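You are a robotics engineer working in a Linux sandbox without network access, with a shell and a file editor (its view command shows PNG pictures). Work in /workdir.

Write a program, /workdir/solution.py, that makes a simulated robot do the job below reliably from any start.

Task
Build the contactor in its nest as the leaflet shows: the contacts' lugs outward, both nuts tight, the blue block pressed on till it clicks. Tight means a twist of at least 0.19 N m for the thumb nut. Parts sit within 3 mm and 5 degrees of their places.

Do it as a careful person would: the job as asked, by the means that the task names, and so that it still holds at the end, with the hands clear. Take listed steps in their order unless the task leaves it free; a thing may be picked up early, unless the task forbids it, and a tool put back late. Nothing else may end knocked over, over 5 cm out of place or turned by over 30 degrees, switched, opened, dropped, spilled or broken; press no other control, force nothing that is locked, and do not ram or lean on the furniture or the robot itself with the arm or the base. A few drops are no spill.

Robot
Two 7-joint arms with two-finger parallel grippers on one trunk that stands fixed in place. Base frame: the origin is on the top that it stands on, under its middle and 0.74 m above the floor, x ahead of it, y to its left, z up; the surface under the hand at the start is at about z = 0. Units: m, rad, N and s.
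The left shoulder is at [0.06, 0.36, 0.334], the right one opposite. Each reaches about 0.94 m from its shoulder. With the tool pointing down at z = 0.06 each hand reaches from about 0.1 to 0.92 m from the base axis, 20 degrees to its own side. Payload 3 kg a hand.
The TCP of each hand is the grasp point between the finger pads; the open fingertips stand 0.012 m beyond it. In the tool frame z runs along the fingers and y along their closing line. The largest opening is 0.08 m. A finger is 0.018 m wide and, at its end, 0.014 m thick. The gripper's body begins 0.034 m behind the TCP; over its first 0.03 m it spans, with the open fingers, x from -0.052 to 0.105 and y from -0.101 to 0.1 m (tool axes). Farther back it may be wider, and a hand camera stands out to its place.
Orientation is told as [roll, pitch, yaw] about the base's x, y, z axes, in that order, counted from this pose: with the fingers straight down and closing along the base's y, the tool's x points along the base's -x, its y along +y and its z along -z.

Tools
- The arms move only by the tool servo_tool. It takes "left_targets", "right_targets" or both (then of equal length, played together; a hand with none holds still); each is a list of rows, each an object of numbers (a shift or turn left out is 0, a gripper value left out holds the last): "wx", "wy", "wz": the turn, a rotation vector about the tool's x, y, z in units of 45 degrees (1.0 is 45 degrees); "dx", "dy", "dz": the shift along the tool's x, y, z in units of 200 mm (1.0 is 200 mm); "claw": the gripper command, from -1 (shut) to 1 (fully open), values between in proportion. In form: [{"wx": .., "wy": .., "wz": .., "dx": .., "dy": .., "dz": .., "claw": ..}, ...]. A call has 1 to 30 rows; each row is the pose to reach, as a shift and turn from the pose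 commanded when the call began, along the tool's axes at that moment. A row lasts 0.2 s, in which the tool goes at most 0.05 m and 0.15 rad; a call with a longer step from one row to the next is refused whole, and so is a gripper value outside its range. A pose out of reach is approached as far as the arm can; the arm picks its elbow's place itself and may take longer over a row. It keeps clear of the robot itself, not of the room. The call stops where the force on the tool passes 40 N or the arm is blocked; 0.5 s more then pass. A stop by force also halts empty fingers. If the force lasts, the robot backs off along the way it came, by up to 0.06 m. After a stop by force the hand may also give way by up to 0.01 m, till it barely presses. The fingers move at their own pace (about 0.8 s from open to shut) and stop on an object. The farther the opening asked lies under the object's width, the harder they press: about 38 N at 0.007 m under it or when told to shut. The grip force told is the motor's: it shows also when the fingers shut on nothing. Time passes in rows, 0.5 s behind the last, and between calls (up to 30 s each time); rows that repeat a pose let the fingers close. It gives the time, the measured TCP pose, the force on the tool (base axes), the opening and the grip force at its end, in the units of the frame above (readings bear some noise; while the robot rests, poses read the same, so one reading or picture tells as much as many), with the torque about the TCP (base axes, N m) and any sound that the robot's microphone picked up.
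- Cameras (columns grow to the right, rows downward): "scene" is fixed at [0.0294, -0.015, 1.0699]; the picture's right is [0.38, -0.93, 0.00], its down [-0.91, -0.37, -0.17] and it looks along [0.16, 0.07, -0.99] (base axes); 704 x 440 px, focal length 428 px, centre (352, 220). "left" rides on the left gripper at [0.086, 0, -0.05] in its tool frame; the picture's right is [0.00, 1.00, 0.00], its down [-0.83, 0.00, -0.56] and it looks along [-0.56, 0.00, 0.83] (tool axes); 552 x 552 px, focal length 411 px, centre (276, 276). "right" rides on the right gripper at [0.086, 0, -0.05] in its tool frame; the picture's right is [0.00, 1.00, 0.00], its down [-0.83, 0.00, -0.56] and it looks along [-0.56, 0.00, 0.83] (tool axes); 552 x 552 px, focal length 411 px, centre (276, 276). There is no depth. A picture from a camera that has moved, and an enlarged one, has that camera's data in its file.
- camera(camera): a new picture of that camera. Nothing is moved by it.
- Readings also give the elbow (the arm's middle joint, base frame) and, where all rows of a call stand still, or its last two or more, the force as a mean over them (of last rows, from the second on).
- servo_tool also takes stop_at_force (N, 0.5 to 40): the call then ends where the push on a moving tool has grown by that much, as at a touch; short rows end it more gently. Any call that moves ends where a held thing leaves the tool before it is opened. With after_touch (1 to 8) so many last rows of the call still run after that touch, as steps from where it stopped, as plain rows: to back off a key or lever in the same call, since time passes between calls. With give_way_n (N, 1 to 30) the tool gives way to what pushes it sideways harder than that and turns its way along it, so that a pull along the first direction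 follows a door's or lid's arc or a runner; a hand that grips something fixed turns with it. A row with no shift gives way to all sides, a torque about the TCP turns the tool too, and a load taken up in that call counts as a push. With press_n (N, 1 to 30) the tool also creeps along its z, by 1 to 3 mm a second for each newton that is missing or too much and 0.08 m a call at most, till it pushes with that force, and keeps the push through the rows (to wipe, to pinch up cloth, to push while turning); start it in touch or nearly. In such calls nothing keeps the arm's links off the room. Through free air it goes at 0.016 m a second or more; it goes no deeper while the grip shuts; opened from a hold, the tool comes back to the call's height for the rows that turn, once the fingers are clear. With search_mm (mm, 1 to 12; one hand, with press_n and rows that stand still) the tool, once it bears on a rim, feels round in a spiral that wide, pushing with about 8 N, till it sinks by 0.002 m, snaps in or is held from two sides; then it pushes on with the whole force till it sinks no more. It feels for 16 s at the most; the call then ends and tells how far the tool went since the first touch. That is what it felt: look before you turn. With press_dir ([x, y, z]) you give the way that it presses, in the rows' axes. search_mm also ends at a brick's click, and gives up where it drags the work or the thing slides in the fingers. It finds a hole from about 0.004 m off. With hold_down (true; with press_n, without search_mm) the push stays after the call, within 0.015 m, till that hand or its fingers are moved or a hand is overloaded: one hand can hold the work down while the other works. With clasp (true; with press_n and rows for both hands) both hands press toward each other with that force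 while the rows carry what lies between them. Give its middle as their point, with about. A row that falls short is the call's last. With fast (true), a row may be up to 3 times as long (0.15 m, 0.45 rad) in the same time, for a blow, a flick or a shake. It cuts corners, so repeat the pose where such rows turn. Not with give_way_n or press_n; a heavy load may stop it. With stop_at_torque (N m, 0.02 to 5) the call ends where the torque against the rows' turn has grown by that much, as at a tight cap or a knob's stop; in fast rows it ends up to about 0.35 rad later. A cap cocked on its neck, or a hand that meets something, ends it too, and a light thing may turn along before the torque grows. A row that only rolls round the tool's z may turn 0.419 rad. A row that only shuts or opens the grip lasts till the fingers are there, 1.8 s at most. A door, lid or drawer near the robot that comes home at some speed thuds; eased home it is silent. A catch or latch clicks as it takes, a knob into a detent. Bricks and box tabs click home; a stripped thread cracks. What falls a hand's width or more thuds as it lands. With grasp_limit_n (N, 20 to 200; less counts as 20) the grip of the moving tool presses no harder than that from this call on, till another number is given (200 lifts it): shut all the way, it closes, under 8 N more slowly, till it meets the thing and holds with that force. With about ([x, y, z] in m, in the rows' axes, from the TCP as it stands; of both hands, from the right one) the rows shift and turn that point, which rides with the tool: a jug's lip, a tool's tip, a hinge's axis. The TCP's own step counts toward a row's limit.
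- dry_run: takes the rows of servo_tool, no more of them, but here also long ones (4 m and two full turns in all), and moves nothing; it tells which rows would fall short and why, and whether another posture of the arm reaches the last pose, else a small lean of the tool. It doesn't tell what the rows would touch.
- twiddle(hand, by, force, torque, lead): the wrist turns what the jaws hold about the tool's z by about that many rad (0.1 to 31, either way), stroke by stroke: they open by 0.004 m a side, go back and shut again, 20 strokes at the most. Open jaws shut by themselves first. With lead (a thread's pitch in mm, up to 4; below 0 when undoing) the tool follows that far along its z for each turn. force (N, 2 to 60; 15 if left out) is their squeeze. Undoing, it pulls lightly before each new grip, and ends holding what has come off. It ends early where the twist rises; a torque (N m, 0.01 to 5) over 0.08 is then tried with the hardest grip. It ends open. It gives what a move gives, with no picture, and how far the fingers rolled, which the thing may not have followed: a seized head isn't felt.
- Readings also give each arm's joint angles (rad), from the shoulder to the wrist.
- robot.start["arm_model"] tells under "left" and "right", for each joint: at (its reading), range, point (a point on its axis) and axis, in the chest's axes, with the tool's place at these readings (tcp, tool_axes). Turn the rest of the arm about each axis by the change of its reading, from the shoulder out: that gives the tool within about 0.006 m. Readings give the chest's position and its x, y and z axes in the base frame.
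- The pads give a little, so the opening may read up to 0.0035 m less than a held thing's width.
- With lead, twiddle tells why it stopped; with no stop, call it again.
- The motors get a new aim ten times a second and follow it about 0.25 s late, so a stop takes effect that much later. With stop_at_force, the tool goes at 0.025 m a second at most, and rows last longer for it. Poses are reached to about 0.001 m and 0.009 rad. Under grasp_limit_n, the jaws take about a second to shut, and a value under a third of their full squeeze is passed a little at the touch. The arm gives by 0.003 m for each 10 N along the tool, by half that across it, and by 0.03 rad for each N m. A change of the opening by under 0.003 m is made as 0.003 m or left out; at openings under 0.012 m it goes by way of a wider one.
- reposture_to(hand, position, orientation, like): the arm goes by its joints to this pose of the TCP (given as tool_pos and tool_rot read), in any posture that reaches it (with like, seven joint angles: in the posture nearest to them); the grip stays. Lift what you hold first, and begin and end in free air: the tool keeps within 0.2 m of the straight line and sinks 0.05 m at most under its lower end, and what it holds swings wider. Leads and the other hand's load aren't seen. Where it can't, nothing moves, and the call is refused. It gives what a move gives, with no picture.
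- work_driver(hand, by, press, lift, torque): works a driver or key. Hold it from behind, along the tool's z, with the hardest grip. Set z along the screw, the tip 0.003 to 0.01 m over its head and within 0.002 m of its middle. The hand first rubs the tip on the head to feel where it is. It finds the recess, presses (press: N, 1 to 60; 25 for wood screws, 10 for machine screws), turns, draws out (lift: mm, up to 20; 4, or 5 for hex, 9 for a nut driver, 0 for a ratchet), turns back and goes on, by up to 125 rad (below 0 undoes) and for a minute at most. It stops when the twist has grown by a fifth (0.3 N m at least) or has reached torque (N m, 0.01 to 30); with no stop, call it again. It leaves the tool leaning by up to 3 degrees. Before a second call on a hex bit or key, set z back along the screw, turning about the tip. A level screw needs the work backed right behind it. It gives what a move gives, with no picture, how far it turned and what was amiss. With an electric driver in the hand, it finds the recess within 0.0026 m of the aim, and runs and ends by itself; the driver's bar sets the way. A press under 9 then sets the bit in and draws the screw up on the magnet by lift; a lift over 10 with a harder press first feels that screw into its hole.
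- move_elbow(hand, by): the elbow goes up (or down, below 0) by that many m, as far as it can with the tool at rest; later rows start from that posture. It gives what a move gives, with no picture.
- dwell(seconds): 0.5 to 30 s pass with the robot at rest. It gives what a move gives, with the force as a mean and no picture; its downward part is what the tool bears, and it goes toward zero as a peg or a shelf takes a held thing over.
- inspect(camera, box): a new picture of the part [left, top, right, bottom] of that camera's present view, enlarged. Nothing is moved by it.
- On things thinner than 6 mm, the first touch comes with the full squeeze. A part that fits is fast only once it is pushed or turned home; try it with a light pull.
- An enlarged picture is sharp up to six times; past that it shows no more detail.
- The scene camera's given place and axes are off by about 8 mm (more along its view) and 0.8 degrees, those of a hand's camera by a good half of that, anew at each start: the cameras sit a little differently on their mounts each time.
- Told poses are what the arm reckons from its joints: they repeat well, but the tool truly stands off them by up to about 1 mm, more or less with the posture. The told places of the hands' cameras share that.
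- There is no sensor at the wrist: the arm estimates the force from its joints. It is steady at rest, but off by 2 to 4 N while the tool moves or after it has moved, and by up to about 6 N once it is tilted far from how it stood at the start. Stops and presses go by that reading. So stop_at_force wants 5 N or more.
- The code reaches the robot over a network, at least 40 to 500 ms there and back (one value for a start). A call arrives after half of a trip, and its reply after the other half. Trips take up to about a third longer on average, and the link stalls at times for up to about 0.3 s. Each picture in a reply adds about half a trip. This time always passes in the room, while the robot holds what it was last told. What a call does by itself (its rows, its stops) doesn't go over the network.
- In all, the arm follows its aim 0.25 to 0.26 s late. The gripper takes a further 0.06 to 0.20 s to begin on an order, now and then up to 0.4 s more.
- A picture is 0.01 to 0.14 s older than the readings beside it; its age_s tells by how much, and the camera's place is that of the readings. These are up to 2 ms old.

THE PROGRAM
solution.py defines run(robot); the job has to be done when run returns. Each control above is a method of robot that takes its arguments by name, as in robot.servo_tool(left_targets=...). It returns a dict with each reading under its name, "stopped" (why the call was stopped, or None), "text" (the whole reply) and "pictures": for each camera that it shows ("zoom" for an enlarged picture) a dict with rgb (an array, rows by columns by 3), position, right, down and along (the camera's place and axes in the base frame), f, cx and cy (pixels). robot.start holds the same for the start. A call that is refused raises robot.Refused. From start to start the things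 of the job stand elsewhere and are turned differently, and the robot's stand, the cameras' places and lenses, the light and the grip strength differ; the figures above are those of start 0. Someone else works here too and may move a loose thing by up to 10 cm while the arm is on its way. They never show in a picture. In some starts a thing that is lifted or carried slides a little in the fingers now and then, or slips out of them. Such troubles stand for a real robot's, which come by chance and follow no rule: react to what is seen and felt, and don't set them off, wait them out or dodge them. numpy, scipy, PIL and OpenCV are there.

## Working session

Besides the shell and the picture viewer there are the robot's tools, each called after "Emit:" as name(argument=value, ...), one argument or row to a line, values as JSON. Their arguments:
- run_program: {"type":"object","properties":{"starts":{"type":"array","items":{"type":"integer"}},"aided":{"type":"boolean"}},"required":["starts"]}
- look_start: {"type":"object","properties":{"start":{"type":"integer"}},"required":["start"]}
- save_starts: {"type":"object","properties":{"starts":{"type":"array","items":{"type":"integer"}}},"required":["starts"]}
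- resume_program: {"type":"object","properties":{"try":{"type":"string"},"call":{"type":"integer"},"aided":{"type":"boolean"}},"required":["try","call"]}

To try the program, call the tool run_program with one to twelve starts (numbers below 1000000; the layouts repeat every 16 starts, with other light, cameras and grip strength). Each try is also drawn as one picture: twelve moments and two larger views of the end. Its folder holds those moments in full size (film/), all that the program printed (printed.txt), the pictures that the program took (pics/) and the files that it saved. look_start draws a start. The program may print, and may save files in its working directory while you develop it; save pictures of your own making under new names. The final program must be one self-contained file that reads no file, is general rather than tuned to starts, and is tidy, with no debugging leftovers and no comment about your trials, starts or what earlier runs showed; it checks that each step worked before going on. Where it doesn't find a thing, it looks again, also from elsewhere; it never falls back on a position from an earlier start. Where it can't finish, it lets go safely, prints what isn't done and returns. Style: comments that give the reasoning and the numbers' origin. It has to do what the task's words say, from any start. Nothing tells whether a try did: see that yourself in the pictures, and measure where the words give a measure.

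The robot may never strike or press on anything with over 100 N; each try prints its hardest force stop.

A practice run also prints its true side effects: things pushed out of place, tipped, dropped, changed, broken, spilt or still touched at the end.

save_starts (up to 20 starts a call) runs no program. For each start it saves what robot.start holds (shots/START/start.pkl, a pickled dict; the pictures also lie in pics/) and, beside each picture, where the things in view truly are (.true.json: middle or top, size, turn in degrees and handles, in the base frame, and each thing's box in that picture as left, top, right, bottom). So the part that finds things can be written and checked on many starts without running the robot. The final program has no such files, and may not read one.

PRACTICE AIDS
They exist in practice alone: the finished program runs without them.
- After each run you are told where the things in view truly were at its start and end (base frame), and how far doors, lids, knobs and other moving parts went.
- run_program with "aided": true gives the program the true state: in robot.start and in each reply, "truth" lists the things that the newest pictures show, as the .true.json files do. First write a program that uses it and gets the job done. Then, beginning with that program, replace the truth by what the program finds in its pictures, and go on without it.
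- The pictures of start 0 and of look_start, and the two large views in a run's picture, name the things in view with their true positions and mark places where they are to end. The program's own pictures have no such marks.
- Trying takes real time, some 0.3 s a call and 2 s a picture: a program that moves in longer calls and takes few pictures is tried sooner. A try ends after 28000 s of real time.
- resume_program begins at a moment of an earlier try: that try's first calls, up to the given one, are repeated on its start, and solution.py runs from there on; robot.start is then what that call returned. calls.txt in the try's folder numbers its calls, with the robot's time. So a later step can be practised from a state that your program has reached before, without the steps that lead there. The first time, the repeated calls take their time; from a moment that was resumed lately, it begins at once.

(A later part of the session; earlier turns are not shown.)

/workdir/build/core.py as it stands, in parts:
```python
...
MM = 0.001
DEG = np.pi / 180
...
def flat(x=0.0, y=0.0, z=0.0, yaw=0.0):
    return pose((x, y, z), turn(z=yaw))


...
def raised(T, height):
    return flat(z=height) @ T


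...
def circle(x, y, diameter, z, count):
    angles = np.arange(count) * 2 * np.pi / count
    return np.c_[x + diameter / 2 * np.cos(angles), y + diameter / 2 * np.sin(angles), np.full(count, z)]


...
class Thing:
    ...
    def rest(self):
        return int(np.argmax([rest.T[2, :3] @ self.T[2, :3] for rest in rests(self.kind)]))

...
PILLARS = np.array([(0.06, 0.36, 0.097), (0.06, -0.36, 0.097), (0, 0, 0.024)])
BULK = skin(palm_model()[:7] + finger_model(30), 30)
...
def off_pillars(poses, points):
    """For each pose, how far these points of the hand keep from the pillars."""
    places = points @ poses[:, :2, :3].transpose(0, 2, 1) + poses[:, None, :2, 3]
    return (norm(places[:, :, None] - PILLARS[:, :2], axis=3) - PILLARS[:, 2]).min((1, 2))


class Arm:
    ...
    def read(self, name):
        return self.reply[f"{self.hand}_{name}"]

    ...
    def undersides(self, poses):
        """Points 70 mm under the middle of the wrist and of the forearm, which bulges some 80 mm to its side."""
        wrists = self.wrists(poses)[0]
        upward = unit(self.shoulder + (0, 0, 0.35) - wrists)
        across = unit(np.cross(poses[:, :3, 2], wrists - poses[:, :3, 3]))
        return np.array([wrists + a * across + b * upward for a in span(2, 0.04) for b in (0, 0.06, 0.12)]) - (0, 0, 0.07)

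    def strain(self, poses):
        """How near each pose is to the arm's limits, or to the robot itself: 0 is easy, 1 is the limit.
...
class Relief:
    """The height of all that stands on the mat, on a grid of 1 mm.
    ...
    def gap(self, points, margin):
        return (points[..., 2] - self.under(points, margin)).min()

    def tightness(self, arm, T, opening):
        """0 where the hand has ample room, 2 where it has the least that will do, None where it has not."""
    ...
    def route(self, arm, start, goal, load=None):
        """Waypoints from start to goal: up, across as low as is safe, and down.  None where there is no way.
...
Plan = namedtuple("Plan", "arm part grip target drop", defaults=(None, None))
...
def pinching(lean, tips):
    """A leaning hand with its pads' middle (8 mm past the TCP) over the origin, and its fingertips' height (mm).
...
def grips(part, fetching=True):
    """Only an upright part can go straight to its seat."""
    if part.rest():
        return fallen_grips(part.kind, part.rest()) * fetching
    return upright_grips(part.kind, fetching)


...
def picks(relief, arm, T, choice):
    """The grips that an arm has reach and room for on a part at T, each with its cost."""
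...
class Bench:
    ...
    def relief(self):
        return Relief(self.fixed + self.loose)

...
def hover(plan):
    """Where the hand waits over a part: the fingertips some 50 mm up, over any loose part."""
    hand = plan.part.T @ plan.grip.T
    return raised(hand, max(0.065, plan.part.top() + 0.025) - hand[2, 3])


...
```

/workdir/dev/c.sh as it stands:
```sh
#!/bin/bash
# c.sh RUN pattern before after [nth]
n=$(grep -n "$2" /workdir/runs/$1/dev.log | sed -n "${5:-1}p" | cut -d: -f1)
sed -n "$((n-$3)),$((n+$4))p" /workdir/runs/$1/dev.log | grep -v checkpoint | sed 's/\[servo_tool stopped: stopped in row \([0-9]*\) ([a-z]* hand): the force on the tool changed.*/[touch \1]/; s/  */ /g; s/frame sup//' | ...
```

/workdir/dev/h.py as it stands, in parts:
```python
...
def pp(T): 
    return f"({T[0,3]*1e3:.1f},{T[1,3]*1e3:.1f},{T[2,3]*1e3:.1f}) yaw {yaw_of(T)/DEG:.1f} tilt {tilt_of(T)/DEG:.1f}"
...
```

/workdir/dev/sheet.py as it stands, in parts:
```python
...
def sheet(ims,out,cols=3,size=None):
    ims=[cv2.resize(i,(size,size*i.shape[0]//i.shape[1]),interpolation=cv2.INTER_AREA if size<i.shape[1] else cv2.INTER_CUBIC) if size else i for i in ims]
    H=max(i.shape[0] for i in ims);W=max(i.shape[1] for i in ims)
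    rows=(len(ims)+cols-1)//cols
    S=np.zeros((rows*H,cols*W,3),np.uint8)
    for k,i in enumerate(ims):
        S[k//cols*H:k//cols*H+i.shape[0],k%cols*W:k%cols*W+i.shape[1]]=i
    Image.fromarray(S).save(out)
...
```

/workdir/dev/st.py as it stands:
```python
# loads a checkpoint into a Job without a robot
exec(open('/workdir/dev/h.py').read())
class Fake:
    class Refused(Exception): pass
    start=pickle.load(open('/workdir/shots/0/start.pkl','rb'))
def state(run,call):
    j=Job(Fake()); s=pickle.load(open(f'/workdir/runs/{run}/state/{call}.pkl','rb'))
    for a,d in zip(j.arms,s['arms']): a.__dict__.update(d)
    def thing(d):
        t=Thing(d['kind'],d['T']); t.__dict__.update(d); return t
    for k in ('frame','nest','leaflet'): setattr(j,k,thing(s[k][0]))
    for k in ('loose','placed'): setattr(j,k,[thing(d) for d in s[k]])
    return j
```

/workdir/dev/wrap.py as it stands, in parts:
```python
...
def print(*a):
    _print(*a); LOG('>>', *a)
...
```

View /workdir/view/a.png

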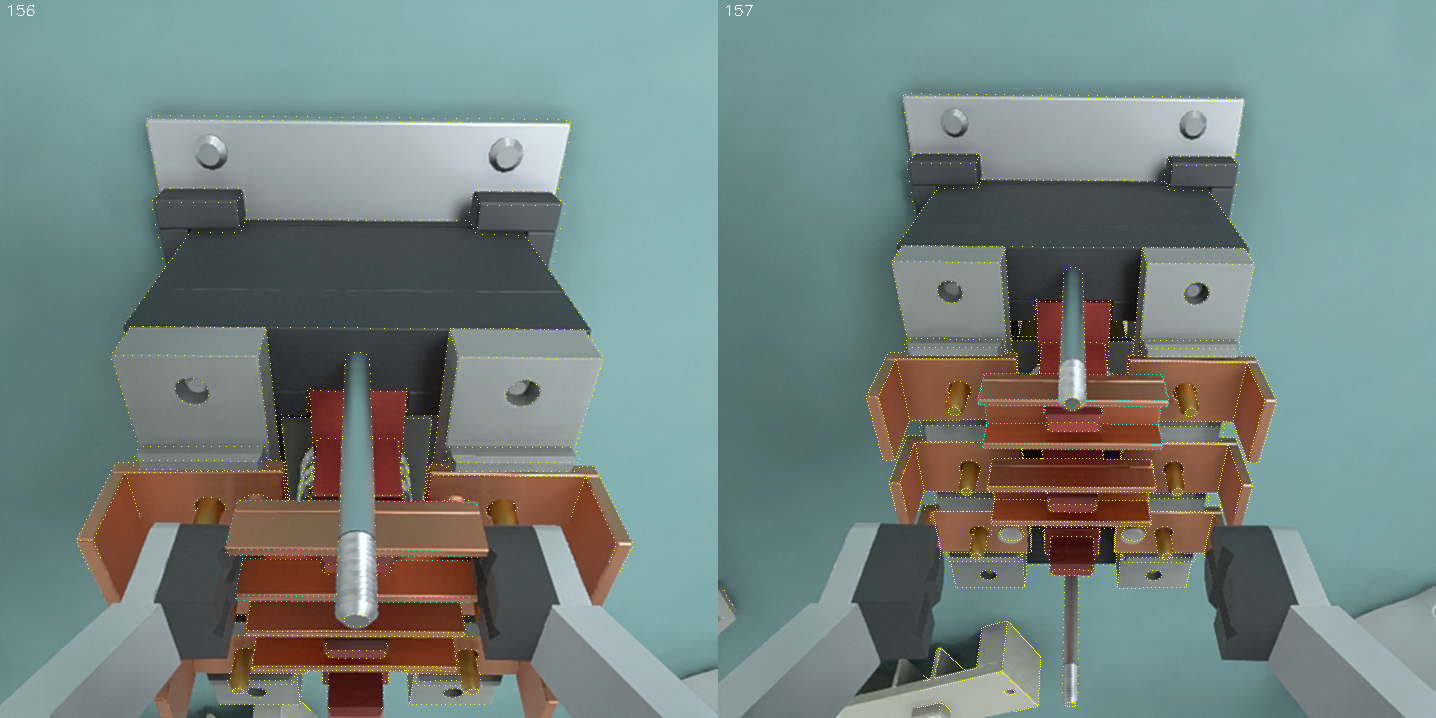

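```bash
cd /workdir && cat > dev/t_nogrip.py <<'EOF'
exec(open('/workdir/dev/st.py').read())
def plot(j, name, marks=()):
    r=j.relief(); h=r.grown[0]; im=cv2.applyColorMap(np.uint8(np.clip(h/0.07,0,1)**0.5*255),cv2.COLORMAP_VIRIDIS)[...,::-1].copy()
    for x,y,rad in PILLARS: cv2.circle(im,tuple(((np.array([x,y])-r.FIRST)/MM).astype(int)),int(rad/MM),(255,0,0),1)
    for pts,col in marks:
        for p in ((pts[:,:2]-r.FIRST)/MM).astype(int): im[p[1],p[0]]=col
    im=im[200:1600,150:950].transpose(1,0,2)[::-1,::-1]
    return np.ascontiguousarray(im)
ims=[]
for run,kind in (('032_start23','spring'),('032_start34','carrier'),('030_start18','carrier')):
    call=max(int(f[:-4]) for f in os.listdir(f'/workdir/runs/{run}/state'))
    j=state(run,call); part=[p for p in j.loose if p.kind==kind][0]; print(run,call,pp(part.T),part.rest())
    rel=j.relief(); alone=Relief([*j.fixed,part])
    for arm in j.arms:
        G=grips(part); H=np.array([part.T@g.T for g in G]); s=np.maximum(arm.strain(H),arm.strain(raised(H,0.045)))
        print(arm.hand,len(G),'strain ok',(s<=1).sum(),'alone',len(list(picks(alone,arm,part.T,G))),'all',len(list(picks(rel,arm,part.T,G))))
        for c,g in sorted(picks(alone,arm,part.T,G),key=rating_of)[:12]:
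            h=part.T@g.T; e=Rotation.from_matrix(h[:3,:3]).as_euler('ZYX',degrees=True)
            print('   %.1f'%c,e.round(),'strain %.2f'%arm.strain([h])[0],'offp %.3f'%off_pillars(h[None],BULK)[0],rel.tightness(arm,h,g.opening), rel.route(arm,arm.aim,hover(Plan(arm,part,g))) is not None)
    ims.append(plot(j,run))
sheet([cv2.resize(i,None,fx=0.5,fy=0.5,interpolation=cv2.INTER_AREA) for i in ims],'/workdir/view/a.png',2)
EOF
python3 dev/t_nogrip.py; grep -m2 "dry" runs/032_start23/dev.log | cut -c1-300
```

```text
032_start23 176 (143.7,273.6,0.0) yaw -0.0 tilt 0.0 0
left 144 strain ok 4 alone 2 all 0
   10.3 [160. -55.  -0.] strain 0.98 offp 0.004 None True
   11.1 [100. -55.   0.] strain 0.99 offp 0.002 None True
right 144 strain ok 3 alone 0 all 0
032_start34 159 (119.0,206.9,9.9) yaw 105.6 tilt 90.0 1
left 12 strain ok 0 alone 0 all 0
right 12 strain ok 0 alone 0 all 0
030_start18 168 (111.5,202.0,10.0) yaw -88.7 tilt 90.0 1
left 12 strain ok 0 alone 0 all 0
right 12 strain ok 0 alone 0 all 0
 163    [dry] row 7, 8, 9 (row 7: the arm would meet the robot's body; short by 0.006 m and 0.017 rad; anothe
 164    [dry] row 7, 8, 9 (row 7: the arm would meet the robot's body; short by 0.032 m and 0.087 rad; anothe
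```

View /workdir/view/a.png

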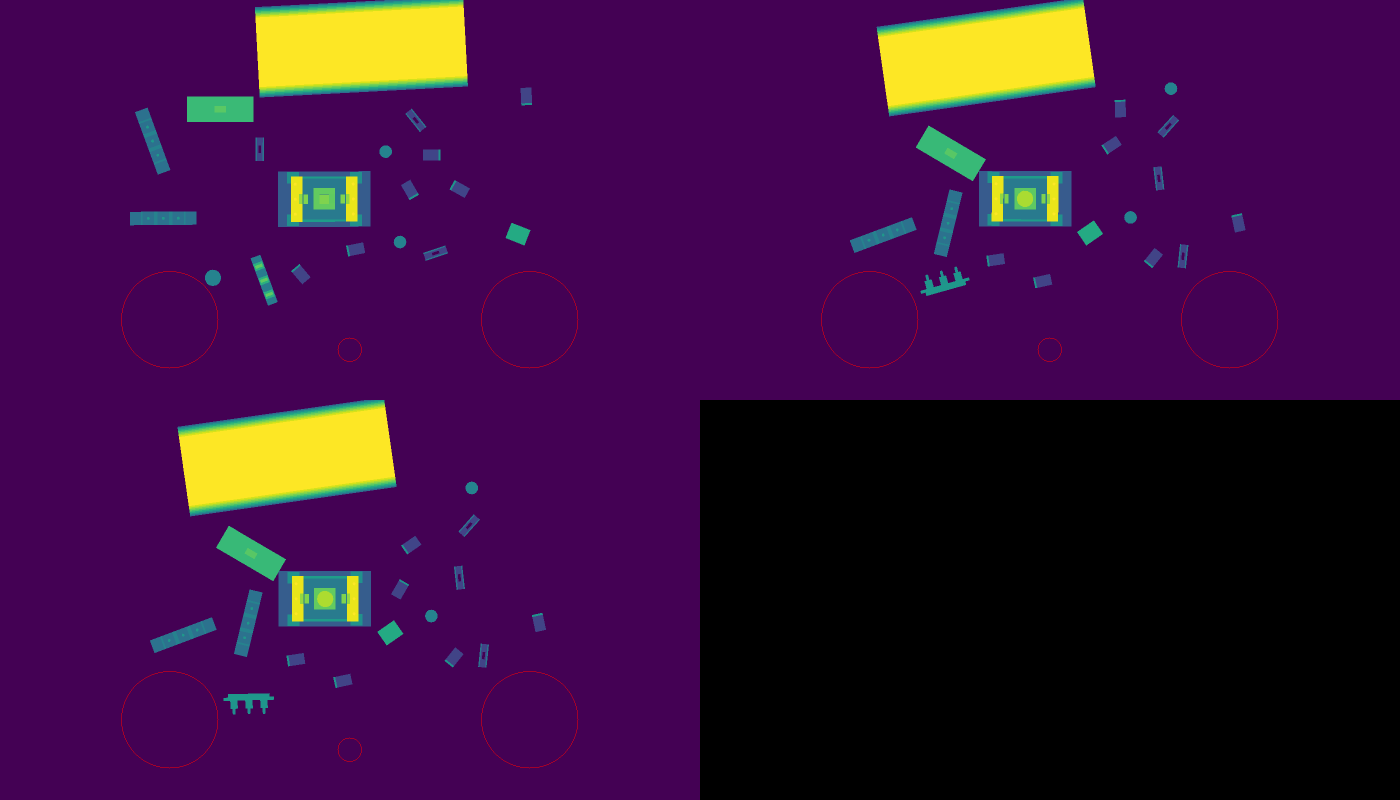

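```bash
cd /workdir && grep -H "PICK spring" runs/*_start7/dev.log | cut -c1-200 | tail -5; for r in 032_start34 030_start18; do W=200 dev/c.sh $r "left the tool" 4 8; done; grep -H "PICK carrier" runs/*_start2/dev.log | cut -c1-200 | tail -4
```

```text
runs/020_start7/dev.log: 213 PICK spring left (144,271,0) -0d w 31.6 hand (150,269,21) 160d tilt 55 -> MAT (300,220,0) 30d drop 0
runs/024_start7/dev.log: 218 PICK spring left (143,274,0) -0d w 31.6 hand (148,270,21) 140d tilt 55 -> MAT (300,260,0) 60d drop None rest 0 0
runs/024_start7/dev.log: 239 PICK spring right (300,260,0) 60d w 31.6 hand (300,260,16) -40d -> (0,0,40) -40d drop 0.0 rest 0 0
runs/027_start7/dev.log: 201 PICK spring left (143,275,0) 0d w 31.6 hand (148,270,21) 140d tilt 55 -> MAT (320,320,0) 60d drop None rest 0 0
runs/027_start7/dev.log: 221 PICK spring right (326,324,0) 60d w 31.6 hand (326,324,16) -60d -> (0,0,40) -20d drop 0.0 rest 0 0
 131 short 3.4 0.7 0.5 0.1 0.2 0.2 at (397,379,680) -180d [0.243, -0.475, -0.176, 1.607, -0.087, 1.998, 0.052]
 133 [dry] row 7, 8, 9, 10, 11 (row 7: the arm would meet the other arm; short by 0.031 m and 0.087 rad; a
 135 PICK carrier right (110,213,0) 99d w 17.8 hand (110,211,30) -81d tilt 15 -> MAT (120,160,0) 90d drop None rest 0 0
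 143 took 1.1 -0.4 0.6 0.2 -0.1 0.1 z 0.9 sup 0.75 open 17.7 pic 48
 145 [servo_tool stopped: stopped in row 4 (right hand): the held thing left the tool; the commanded pose is now the]
 145 >> Setback: the right arm stopped on its way: stopped in row 4 (right hand): the held thing left the tool; the commanded pose is now the measured one
 145 RECOVER at (108,213,69) -81d tilt 15 gripping False
 159 new carrier (119,207,10) 106d tilt 90 rest 1 pic 53
 159 >> Setback: no carrier can be taken from where it lies
 159 >> Setback: no carrier can be taken from where it lies

 76 [touch 5]
 80 PICK coil left (420,326,-0) 72d w 42 hand (414,327,34) 162d -> (0,0,12) -90d drop 0.0 rest 0 0
 89 took 0.3 0.1 -0.0 0.0 0.0 -0.0 z 0.8 sup 0.83 open 41.6 pic 33
 90 [servo_tool stopped: stopped in row 4 (left hand): the held thing left the tool; the commanded pose is now the ]
 90 >> Setback: the left arm stopped on its way: stopped in row 4 (left hand): the held thing left the tool; the commanded pose is now the measured one
 90 RECOVER at (412,329,75) 162d gripping False
 93 new coil (422,321,0) 79d rest 0 pic 34
 97 PICK coil right (422,321,0) 79d w 42 hand (416,322,34) 169d -> (0,0,12) 90d drop 0.0 rest 0 0
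 101 reconsider coil rest 0 pic 35
 105 took -0.1 -0.7 -0.2 0.1 -0.1 -0.2 z 0.9 sup 0.80 open 41.9 pic 36
 109 held 0.2 -0.7 -0.0 0.1 -0.1 -0.2 sup 0.77 open 41.9 pic 37

runs/017_start2/dev.log: 131 PICK carrier right (108,212,0) 100d w 17.8 hand (109,210,30) -80d tilt 15 -> MAT (320,260,0) 120d drop 0
runs/017_start2/dev.log: 149 PICK carrier right (320,262,0) 120d w 17.8 hand (320,262,28) -60d -> (0,-0,54) -0d drop 0.0
runs/028_start2/dev.log: 133 PICK carrier right (108,213,0) 100d w 17.8 hand (108,210,30) -80d tilt 15 -> MAT (320,260,0) 120d drop None rest 0 0
runs/028_start2/dev.log: 152 PICK carrier right (319,260,0) 120d w 17.8 hand (319,260,28) -60d -> (0,0,54) 0d drop 0.0 rest 0 0
```

```bash
cd /workdir && W=200 dev/c.sh 030_start18 "left the tool" 4 8 2; grep -c "left the tool" runs/03[02]*/dev.log; grep -h -B3 "stopped: .*left the tool" runs/03[02]*/dev.log | grep "took\|left the\|held " | cut -c1-90 | sed 's/\[servo_tool stopped: stopped in//' | awk '{printf "%s | ", $0; if ($0 ~ /row/) print ""}' | cut -c1-230 | sed 's/  */ /g'; grep -h "RECOVER" runs/03[02]*/dev.log | cut -c1-80
```

```text
 80 PICK coil left (420,326,-0) 72d w 42 hand (414,327,34) 162d -> (0,0,12) -90d drop 0.0 rest 0 0
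 89 took 0.3 0.1 -0.0 0.0 0.0 -0.0 z 0.8 sup 0.83 open 41.6 pic 33
 90 [servo_tool stopped: stopped in row 4 (left hand): the held thing left the tool; the commanded pose is now the ]
 90 >> Setback: the left arm stopped on its way: stopped in row 4 (left hand): the held thing left the tool; the commanded pose is now the measured one
 90 RECOVER at (412,329,75) 162d gripping False
 93 new coil (422,321,0) 79d rest 0 pic 34
 97 PICK coil right (422,321,0) 79d w 42 hand (416,322,34) 169d -> (0,0,12) 90d drop 0.0 rest 0 0
 101 reconsider coil rest 0 pic 35
 105 took -0.1 -0.7 -0.2 0.1 -0.1 -0.2 z 0.9 sup 0.80 open 41.9 pic 36
 109 held 0.2 -0.7 -0.0 0.1 -0.1 -0.2 sup 0.77 open 41.9 pic 37
 109 off -1.1 1.4 49.0 0.4 0.0 -0.4  0.69 F [0.7, 0.1, -1.5]

runs/030_start17/dev.log:2
runs/030_start18/dev.log:4
runs/030_start19/dev.log:2
runs/030_start21/dev.log:2
runs/030_start24/dev.log:0
runs/030_start28/dev.log:4
runs/030_start29/dev.log:2
runs/030_start30/dev.log:0
runs/030_start31/dev.log:6
runs/032_start16/dev.log:0
runs/032_start20/dev.log:0
runs/032_start22/dev.log:2
runs/032_start23/dev.log:0
runs/032_start25/dev.log:0
runs/032_start26/dev.log:2
runs/032_start27/dev.log:2
runs/032_start34/dev.log:2
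runs/032_start37/dev.log:4
 456 took -0.2 -0.4 -0.2 0.1 0.0 -0.8 z 0.7 sup 0.86 open 2.3 pic 134 | 460 row 9 (left hand): the held thing left the tool; t | 
 89 took 0.3 0.1 -0.0 0.0 0.0 -0.0 z 0.8 sup 0.83 open 41.6 pic 33 | 90 row 4 (left hand): the held thing left the tool; t | 
 152 took 0.5 -0.6 0.8 -0.3 0.1 0.1 z 0.9 sup 0.79 open 17.7 pic 51 | 154 row 4 (right hand): the held thing left the tool; | 
 539 took -0.5 0.4 0.5 -0.2 -0.1 -0.1 z 0.4 sup 0.95 open 45.5 pic 160 | 543 row 4 (left hand): the held thing left the tool; t | 
 206 took 0.7 0.2 -0.7 -0.2 0.2 -0.0 z -0.0 sup 0.48 open 31.2 pic 56 | 210 row 6 (right hand): the held thing left the tool; | 
 129 took 0.4 0.3 0.8 -0.1 0.2 0.1 z 1.0 sup 0.91 open 21.1 pic 39 | 132 row 18 (left hand): the held thing left the tool; | 
 246 took 0.4 -0.0 0.2 0.1 0.2 0.0 z 0.4 sup 0.64 open 31.3 pic 62 | 249 row 9 (left hand): the held thing left the tool; t | 
 527 took 0.3 -0.1 -0.2 -0.0 0.1 -0.1 z 0.0 sup 0.95 open 45.6 pic 154 | 528 row 4 (right hand): the held thing left the tool; | 
 216 took -0.1 -0.1 1.0 0.2 -0.2 -0.2 z 1.0 sup 0.69 open 63.7 pic 62 | 219 row 10 (left hand): the held thing left the tool; | 
 565 took -0.8 -0.2 0.5 0.2 0.1 0.1 z 0.6 sup 0.69 open 45.5 pic 166 | 566 row 4 (right hand): the held thing left the tool; | 
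 614 took 0.2 0.1 -0.3 -0.1 -0.1 0.0 z 0.6 sup 0.91 open 49.5 pic 181 | 615 row 4 (left hand): the held thing left the tool; t | 
 212 took -0.4 -0.2 -0.5 -0.1 -0.0 -0.1 z 1.3 sup 0.72 open 63.3 pic 65 | 213 row 4 (left hand): the held thing left the tool; t | 
 75 took 1.0 0.1 2.4 -0.5 0.2 0.4 z 0.8 sup 0.84 open 1.9 pic 30 | 78 row 7 (left hand): the held thing left the tool; t | 
 136 took -0.3 -0.4 0.7 -0.0 0.2 0.2 z 0.5 sup 0.95 open 20.5 pic 43 | 140 row 5 (left hand): the held thing left the tool; t | 
 143 took 1.1 -0.4 0.6 0.2 -0.1 0.1 z 0.9 sup 0.75 open 17.7 pic 48 | 145 row 4 (right hand): the held thing left the tool; | 
 335 took 0.4 -0.4 -0.2 -0.0 0.0 0.2 z 0.7 sup 0.82 open 63.6 pic 88 | 336 row 4 (left hand): the held thing left the tool; t | 
 824 took 0.6 -0.3 1.0 -0.2 0.1 -0.0 z 0.5 sup 1.00 open 24.2 pic 217 | 825 row 4 (left hand): the held thing left the tool; t | 
 181 RECOVER at (340,144,41) -81d gripping False
 183 RECOVER at (339,144,42) -80d gripping False
 460 RECOVER at (120,-82,162) -56d gripping False
  90 RECOVER at (412,329,75) 162d gripping False
 154 RECOVER at (108,213,68) -81d tilt 15 gripping False
 543 RECOVER at (320,-300,153) 90d gripping False
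 210 RECOVER at (136,-111,95) -103d tilt 55 gripping False
 168 RECOVER at (300,49,67) -130d gripping True
 398 RECOVER at (191,-83,62) -151d gripping True
 132 RECOVER at (400,-280,90) -180d gripping False
 249 RECOVER at (400,239,149) 55d gripping False
 350 RECOVER at (136,-137,52) 90d tilt 27 gripping True
 528 RECOVER at (450,-434,56) -157d gripping False
 219 RECOVER at (353,306,55) -174d tilt 15 gripping False
 566 RECOVER at (420,-159,56) -119d gripping False
 615 RECOVER at (340,-179,75) 90d gripping False
 363 RECOVER at (142,-25,45) -131d gripping False
 213 RECOVER at (431,352,69) 177d gripping False
 300 RECOVER at (411,-303,32) -173d gripping False
 293 RECOVER at (143,-32,44) -90d gripping False
  78 RECOVER at (389,-161,62) -38d tilt 15 gripping False
 140 RECOVER at (106,33,150) -14d gripping False
 145 RECOVER at (108,213,69) -81d tilt 15 gripping False
 197 RECOVER at (105,-234,45) 100d tilt 27 gripping False
 336 RECOVER at (289,110,68) -9d gripping False
 825 RECOVER at (300,-41,58) 40d gripping False
```

```bash
cd /workdir && cat > /tmp/t.py <<'EOF'
exec(open('/workdir/dev/st.py').read())
j=state('032_start23',176); part=[p for p in j.loose if p.kind=='spring'][0]; arm=j.arms[0]
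alone=Relief([*j.fixed,part]); rel=j.relief()
for lean in (-40,-48,-55,-60):
  for yaw in range(100,181,10):
    out=[]
    for x in (0,-4,-7):
        hand,low=pinching(lean,4); h=flat(*part.T[:3,3],yaw*DEG)@flat(x=x*MM)@hand
        out.append('%.3f/%.3f %s %s'%(arm.strain([h])[0],off_pillars(h[None],BULK)[0],alone.tightness(arm,h,42),rel.tightness(arm,h,42)))
    print(lean,yaw,'low %.1f'%low,' | '.join(out), 'und %.3f'%alone.gap(arm.undersides(h[None]),45))
EOF
python3 /tmp/t.py; grep -h "dry\|PICK" runs/027_start7/dev.log | sed -n 1,14p | cut -c1-170
```

```text
-40 100 low 4.0 1.107/-0.021 0 None | 1.092/-0.018 0 None | 1.081/-0.016 0 None und 0.151
-40 110 low 4.0 1.121/-0.024 0 None | 1.103/-0.021 0 None | 1.090/-0.018 0 None und 0.155
-40 120 low 4.0 1.124/-0.025 0 2 | 1.104/-0.021 0 None | 1.089/-0.018 0 None und 0.159
-40 130 low 4.0 1.114/-0.023 0 None | 1.094/-0.019 0 None | 1.079/-0.016 0 None und 0.163
-40 140 low 4.0 1.117/-0.023 0 None | 1.097/-0.019 0 None | 1.082/-0.016 0 None und 0.162
-40 150 low 4.0 1.124/-0.025 0 None | 1.105/-0.021 0 None | 1.090/-0.018 0 None und 0.158
-40 160 low 4.0 1.119/-0.024 0 None | 1.102/-0.020 0 None | 1.089/-0.018 0 None und 0.154
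-40 170 low 4.0 1.103/-0.021 0 None | 1.089/-0.018 0 None | 1.078/-0.016 0 None und 0.150
-40 180 low 4.0 1.077/-0.015 0 2 | 1.067/-0.013 0 2 | 1.060/-0.012 0 1 und 0.146
-48 100 low 4.0 1.046/-0.009 0 None | 1.030/-0.006 0 None | 1.017/-0.003 0 None und 0.139
-48 110 low 4.0 1.048/-0.010 0 None | 1.030/-0.006 0 None | 1.016/-0.003 0 None und 0.143
-48 120 low 4.0 1.044/-0.009 0 None | 1.025/-0.005 0 None | 1.010/-0.002 0 None und 0.147
-48 130 low 4.0 1.034/-0.007 0 None | 1.014/-0.003 0 None | 0.999/0.000 0 None und 0.151
-48 140 low 4.0 1.036/-0.007 0 None | 1.016/-0.003 0 None | 1.001/-0.000 0 None und 0.150
-48 150 low 4.0 1.045/-0.009 0 None | 1.026/-0.005 0 None | 1.011/-0.002 0 None und 0.146
-48 160 low 4.0 1.048/-0.010 0 None | 1.030/-0.006 0 None | 1.017/-0.003 0 None und 0.142
-48 170 low 4.0 1.044/-0.009 0 None | 1.029/-0.006 0 None | 1.017/-0.003 0 None und 0.138
-48 180 low 4.0 1.034/-0.007 0 2 | 1.022/-0.004 0 2 | 1.012/-0.002 0 1 und 0.134
-55 100 low 7.1 0.991/0.002 2 None | 0.972/0.006 2 None | 0.958/0.008 2 None und 0.127
-55 110 low 7.1 0.980/0.004 2 None | 0.962/0.008 2 None | 0.947/0.011 2 None und 0.128
-55 120 low 7.1 0.972/0.006 None None | 0.952/0.010 None None | 0.937/0.013 None None und 0.136
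-55 130 low 7.1 0.960/0.008 None None | 0.940/0.012 None None | 0.925/0.015 2 None und 0.136
-55 140 low 7.1 0.963/0.007 None None | 0.943/0.011 2 None | 0.928/0.014 2 None und 0.126
-55 150 low 7.1 0.974/0.005 2 None | 0.954/0.009 2 None | 0.939/0.012 2 None und 0.083
-55 160 low 7.1 0.982/0.004 2 None | 0.963/0.007 2 None | 0.949/0.010 2 None und 0.131
-55 170 low 7.1 0.995/0.001 2 None | 0.977/0.005 2 None | 0.963/0.007 2 None und 0.126
-55 180 low 7.1 1.013/-0.003 2 2 | 0.997/0.001 2 2 | 0.985/0.003 2 2 und 0.122
-60 100 low 13.2 0.989/0.002 2 None | 0.970/0.006 2 None | 0.956/0.009 2 None und 0.078
-60 110 low 13.2 0.966/0.007 None None | 0.946/0.011 None None | 0.932/0.014 None None und 0.075
-60 120 low 13.2 0.941/0.012 None None | 0.921/0.016 None None | 0.906/0.019 None None und 0.119
-60 130 low 13.2 0.924/0.015 2 None | 0.904/0.019 None None | 0.889/0.022 None None und 0.071
-60 140 low 13.2 0.926/0.015 2 None | 0.906/0.019 None None | 0.891/0.022 None None und 0.066
-60 150 low 13.2 0.946/0.011 2 None | 0.926/0.015 2 None | 0.911/0.018 2 None und 0.071
-60 160 low 13.2 0.970/0.006 2 None | 0.951/0.010 2 None | 0.936/0.013 2 None und 0.125
-60 170 low 13.2 0.993/0.001 2 None | 0.974/0.005 2 None | 0.961/0.008 2 None und 0.120
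-60 180 low 13.2 1.011/-0.002 2 2 | 0.995/0.001 2 2 | 0.983/0.003 2 2 und 0.116
  66 PICK contact left (384,68,-0) 0d w 2.9 hand (385,52,24) -180d -> MAT (320,-120,0) -60d drop None rest 0 0
  90 PICK contact left (446,14,0) -165d w 2.9 hand (444,30,26) -165d tilt 15 -> MAT (320,-220,0) 150d drop None rest 0 0
 107 PICK chute left (440,183,-0) 101d w 49.9 hand (429,237,27) 101d -> MAT (460,280,0) 90d drop None rest 0 0
 112 PICK bridge left (445,87,-0) 93d w 15.8 hand (447,88,19) -177d tilt 15 -> MAT (400,180,0) 90d drop None rest 0 0
 132 PICK coil right (291,211,-0) 29d w 42 hand (294,206,34) -61d -> (0,-0,12) -90d drop 0.0 rest 0 0
 160    [dry] row 7, 8 (row 7: the arm would meet the robot's body; short by 0.025 m and 0.0 rad; no clear po
 161    [dry] row 7, 8 (row 7: the arm would meet the robot's body; short by 0.027 m and 0.0 rad; no clear po
 167 PICK carrier right (138,168,0) 20d w 73.8 hand (138,168,28) -70d -> MAT (460,260,0) 90d drop None rest 0 0
 201 PICK spring left (143,275,0) 0d w 31.6 hand (148,270,21) 140d tilt 55 -> MAT (320,320,0) 60d drop None rest 0 0
 221 PICK spring right (326,324,0) 60d w 31.6 hand (326,324,16) -60d -> (0,0,40) -20d drop 0.0 rest 0 0
 246 PICK carrier right (328,237,0) 32d w 17.8 hand (328,237,28) -148d -> (0,-0,54) -0d drop 0.0 rest 0 0
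 267 PICK rail right (263,371,0) 90d w 65 hand (263,371,27) 0d -> (0,30,66) 0d drop 0.0 rest 0 0
 294 PICK rail left (417,391,-0) 20d w 65 hand (417,391,27) 110d -> (0,-30,66) -0d drop 0.0 rest 0 0
 315 PICK contact left (338,-228,0) 122d w 2.9 hand (352,-219,24) 122d -> (-30,-30,76) 0d drop 0.001 rest 0 0
```

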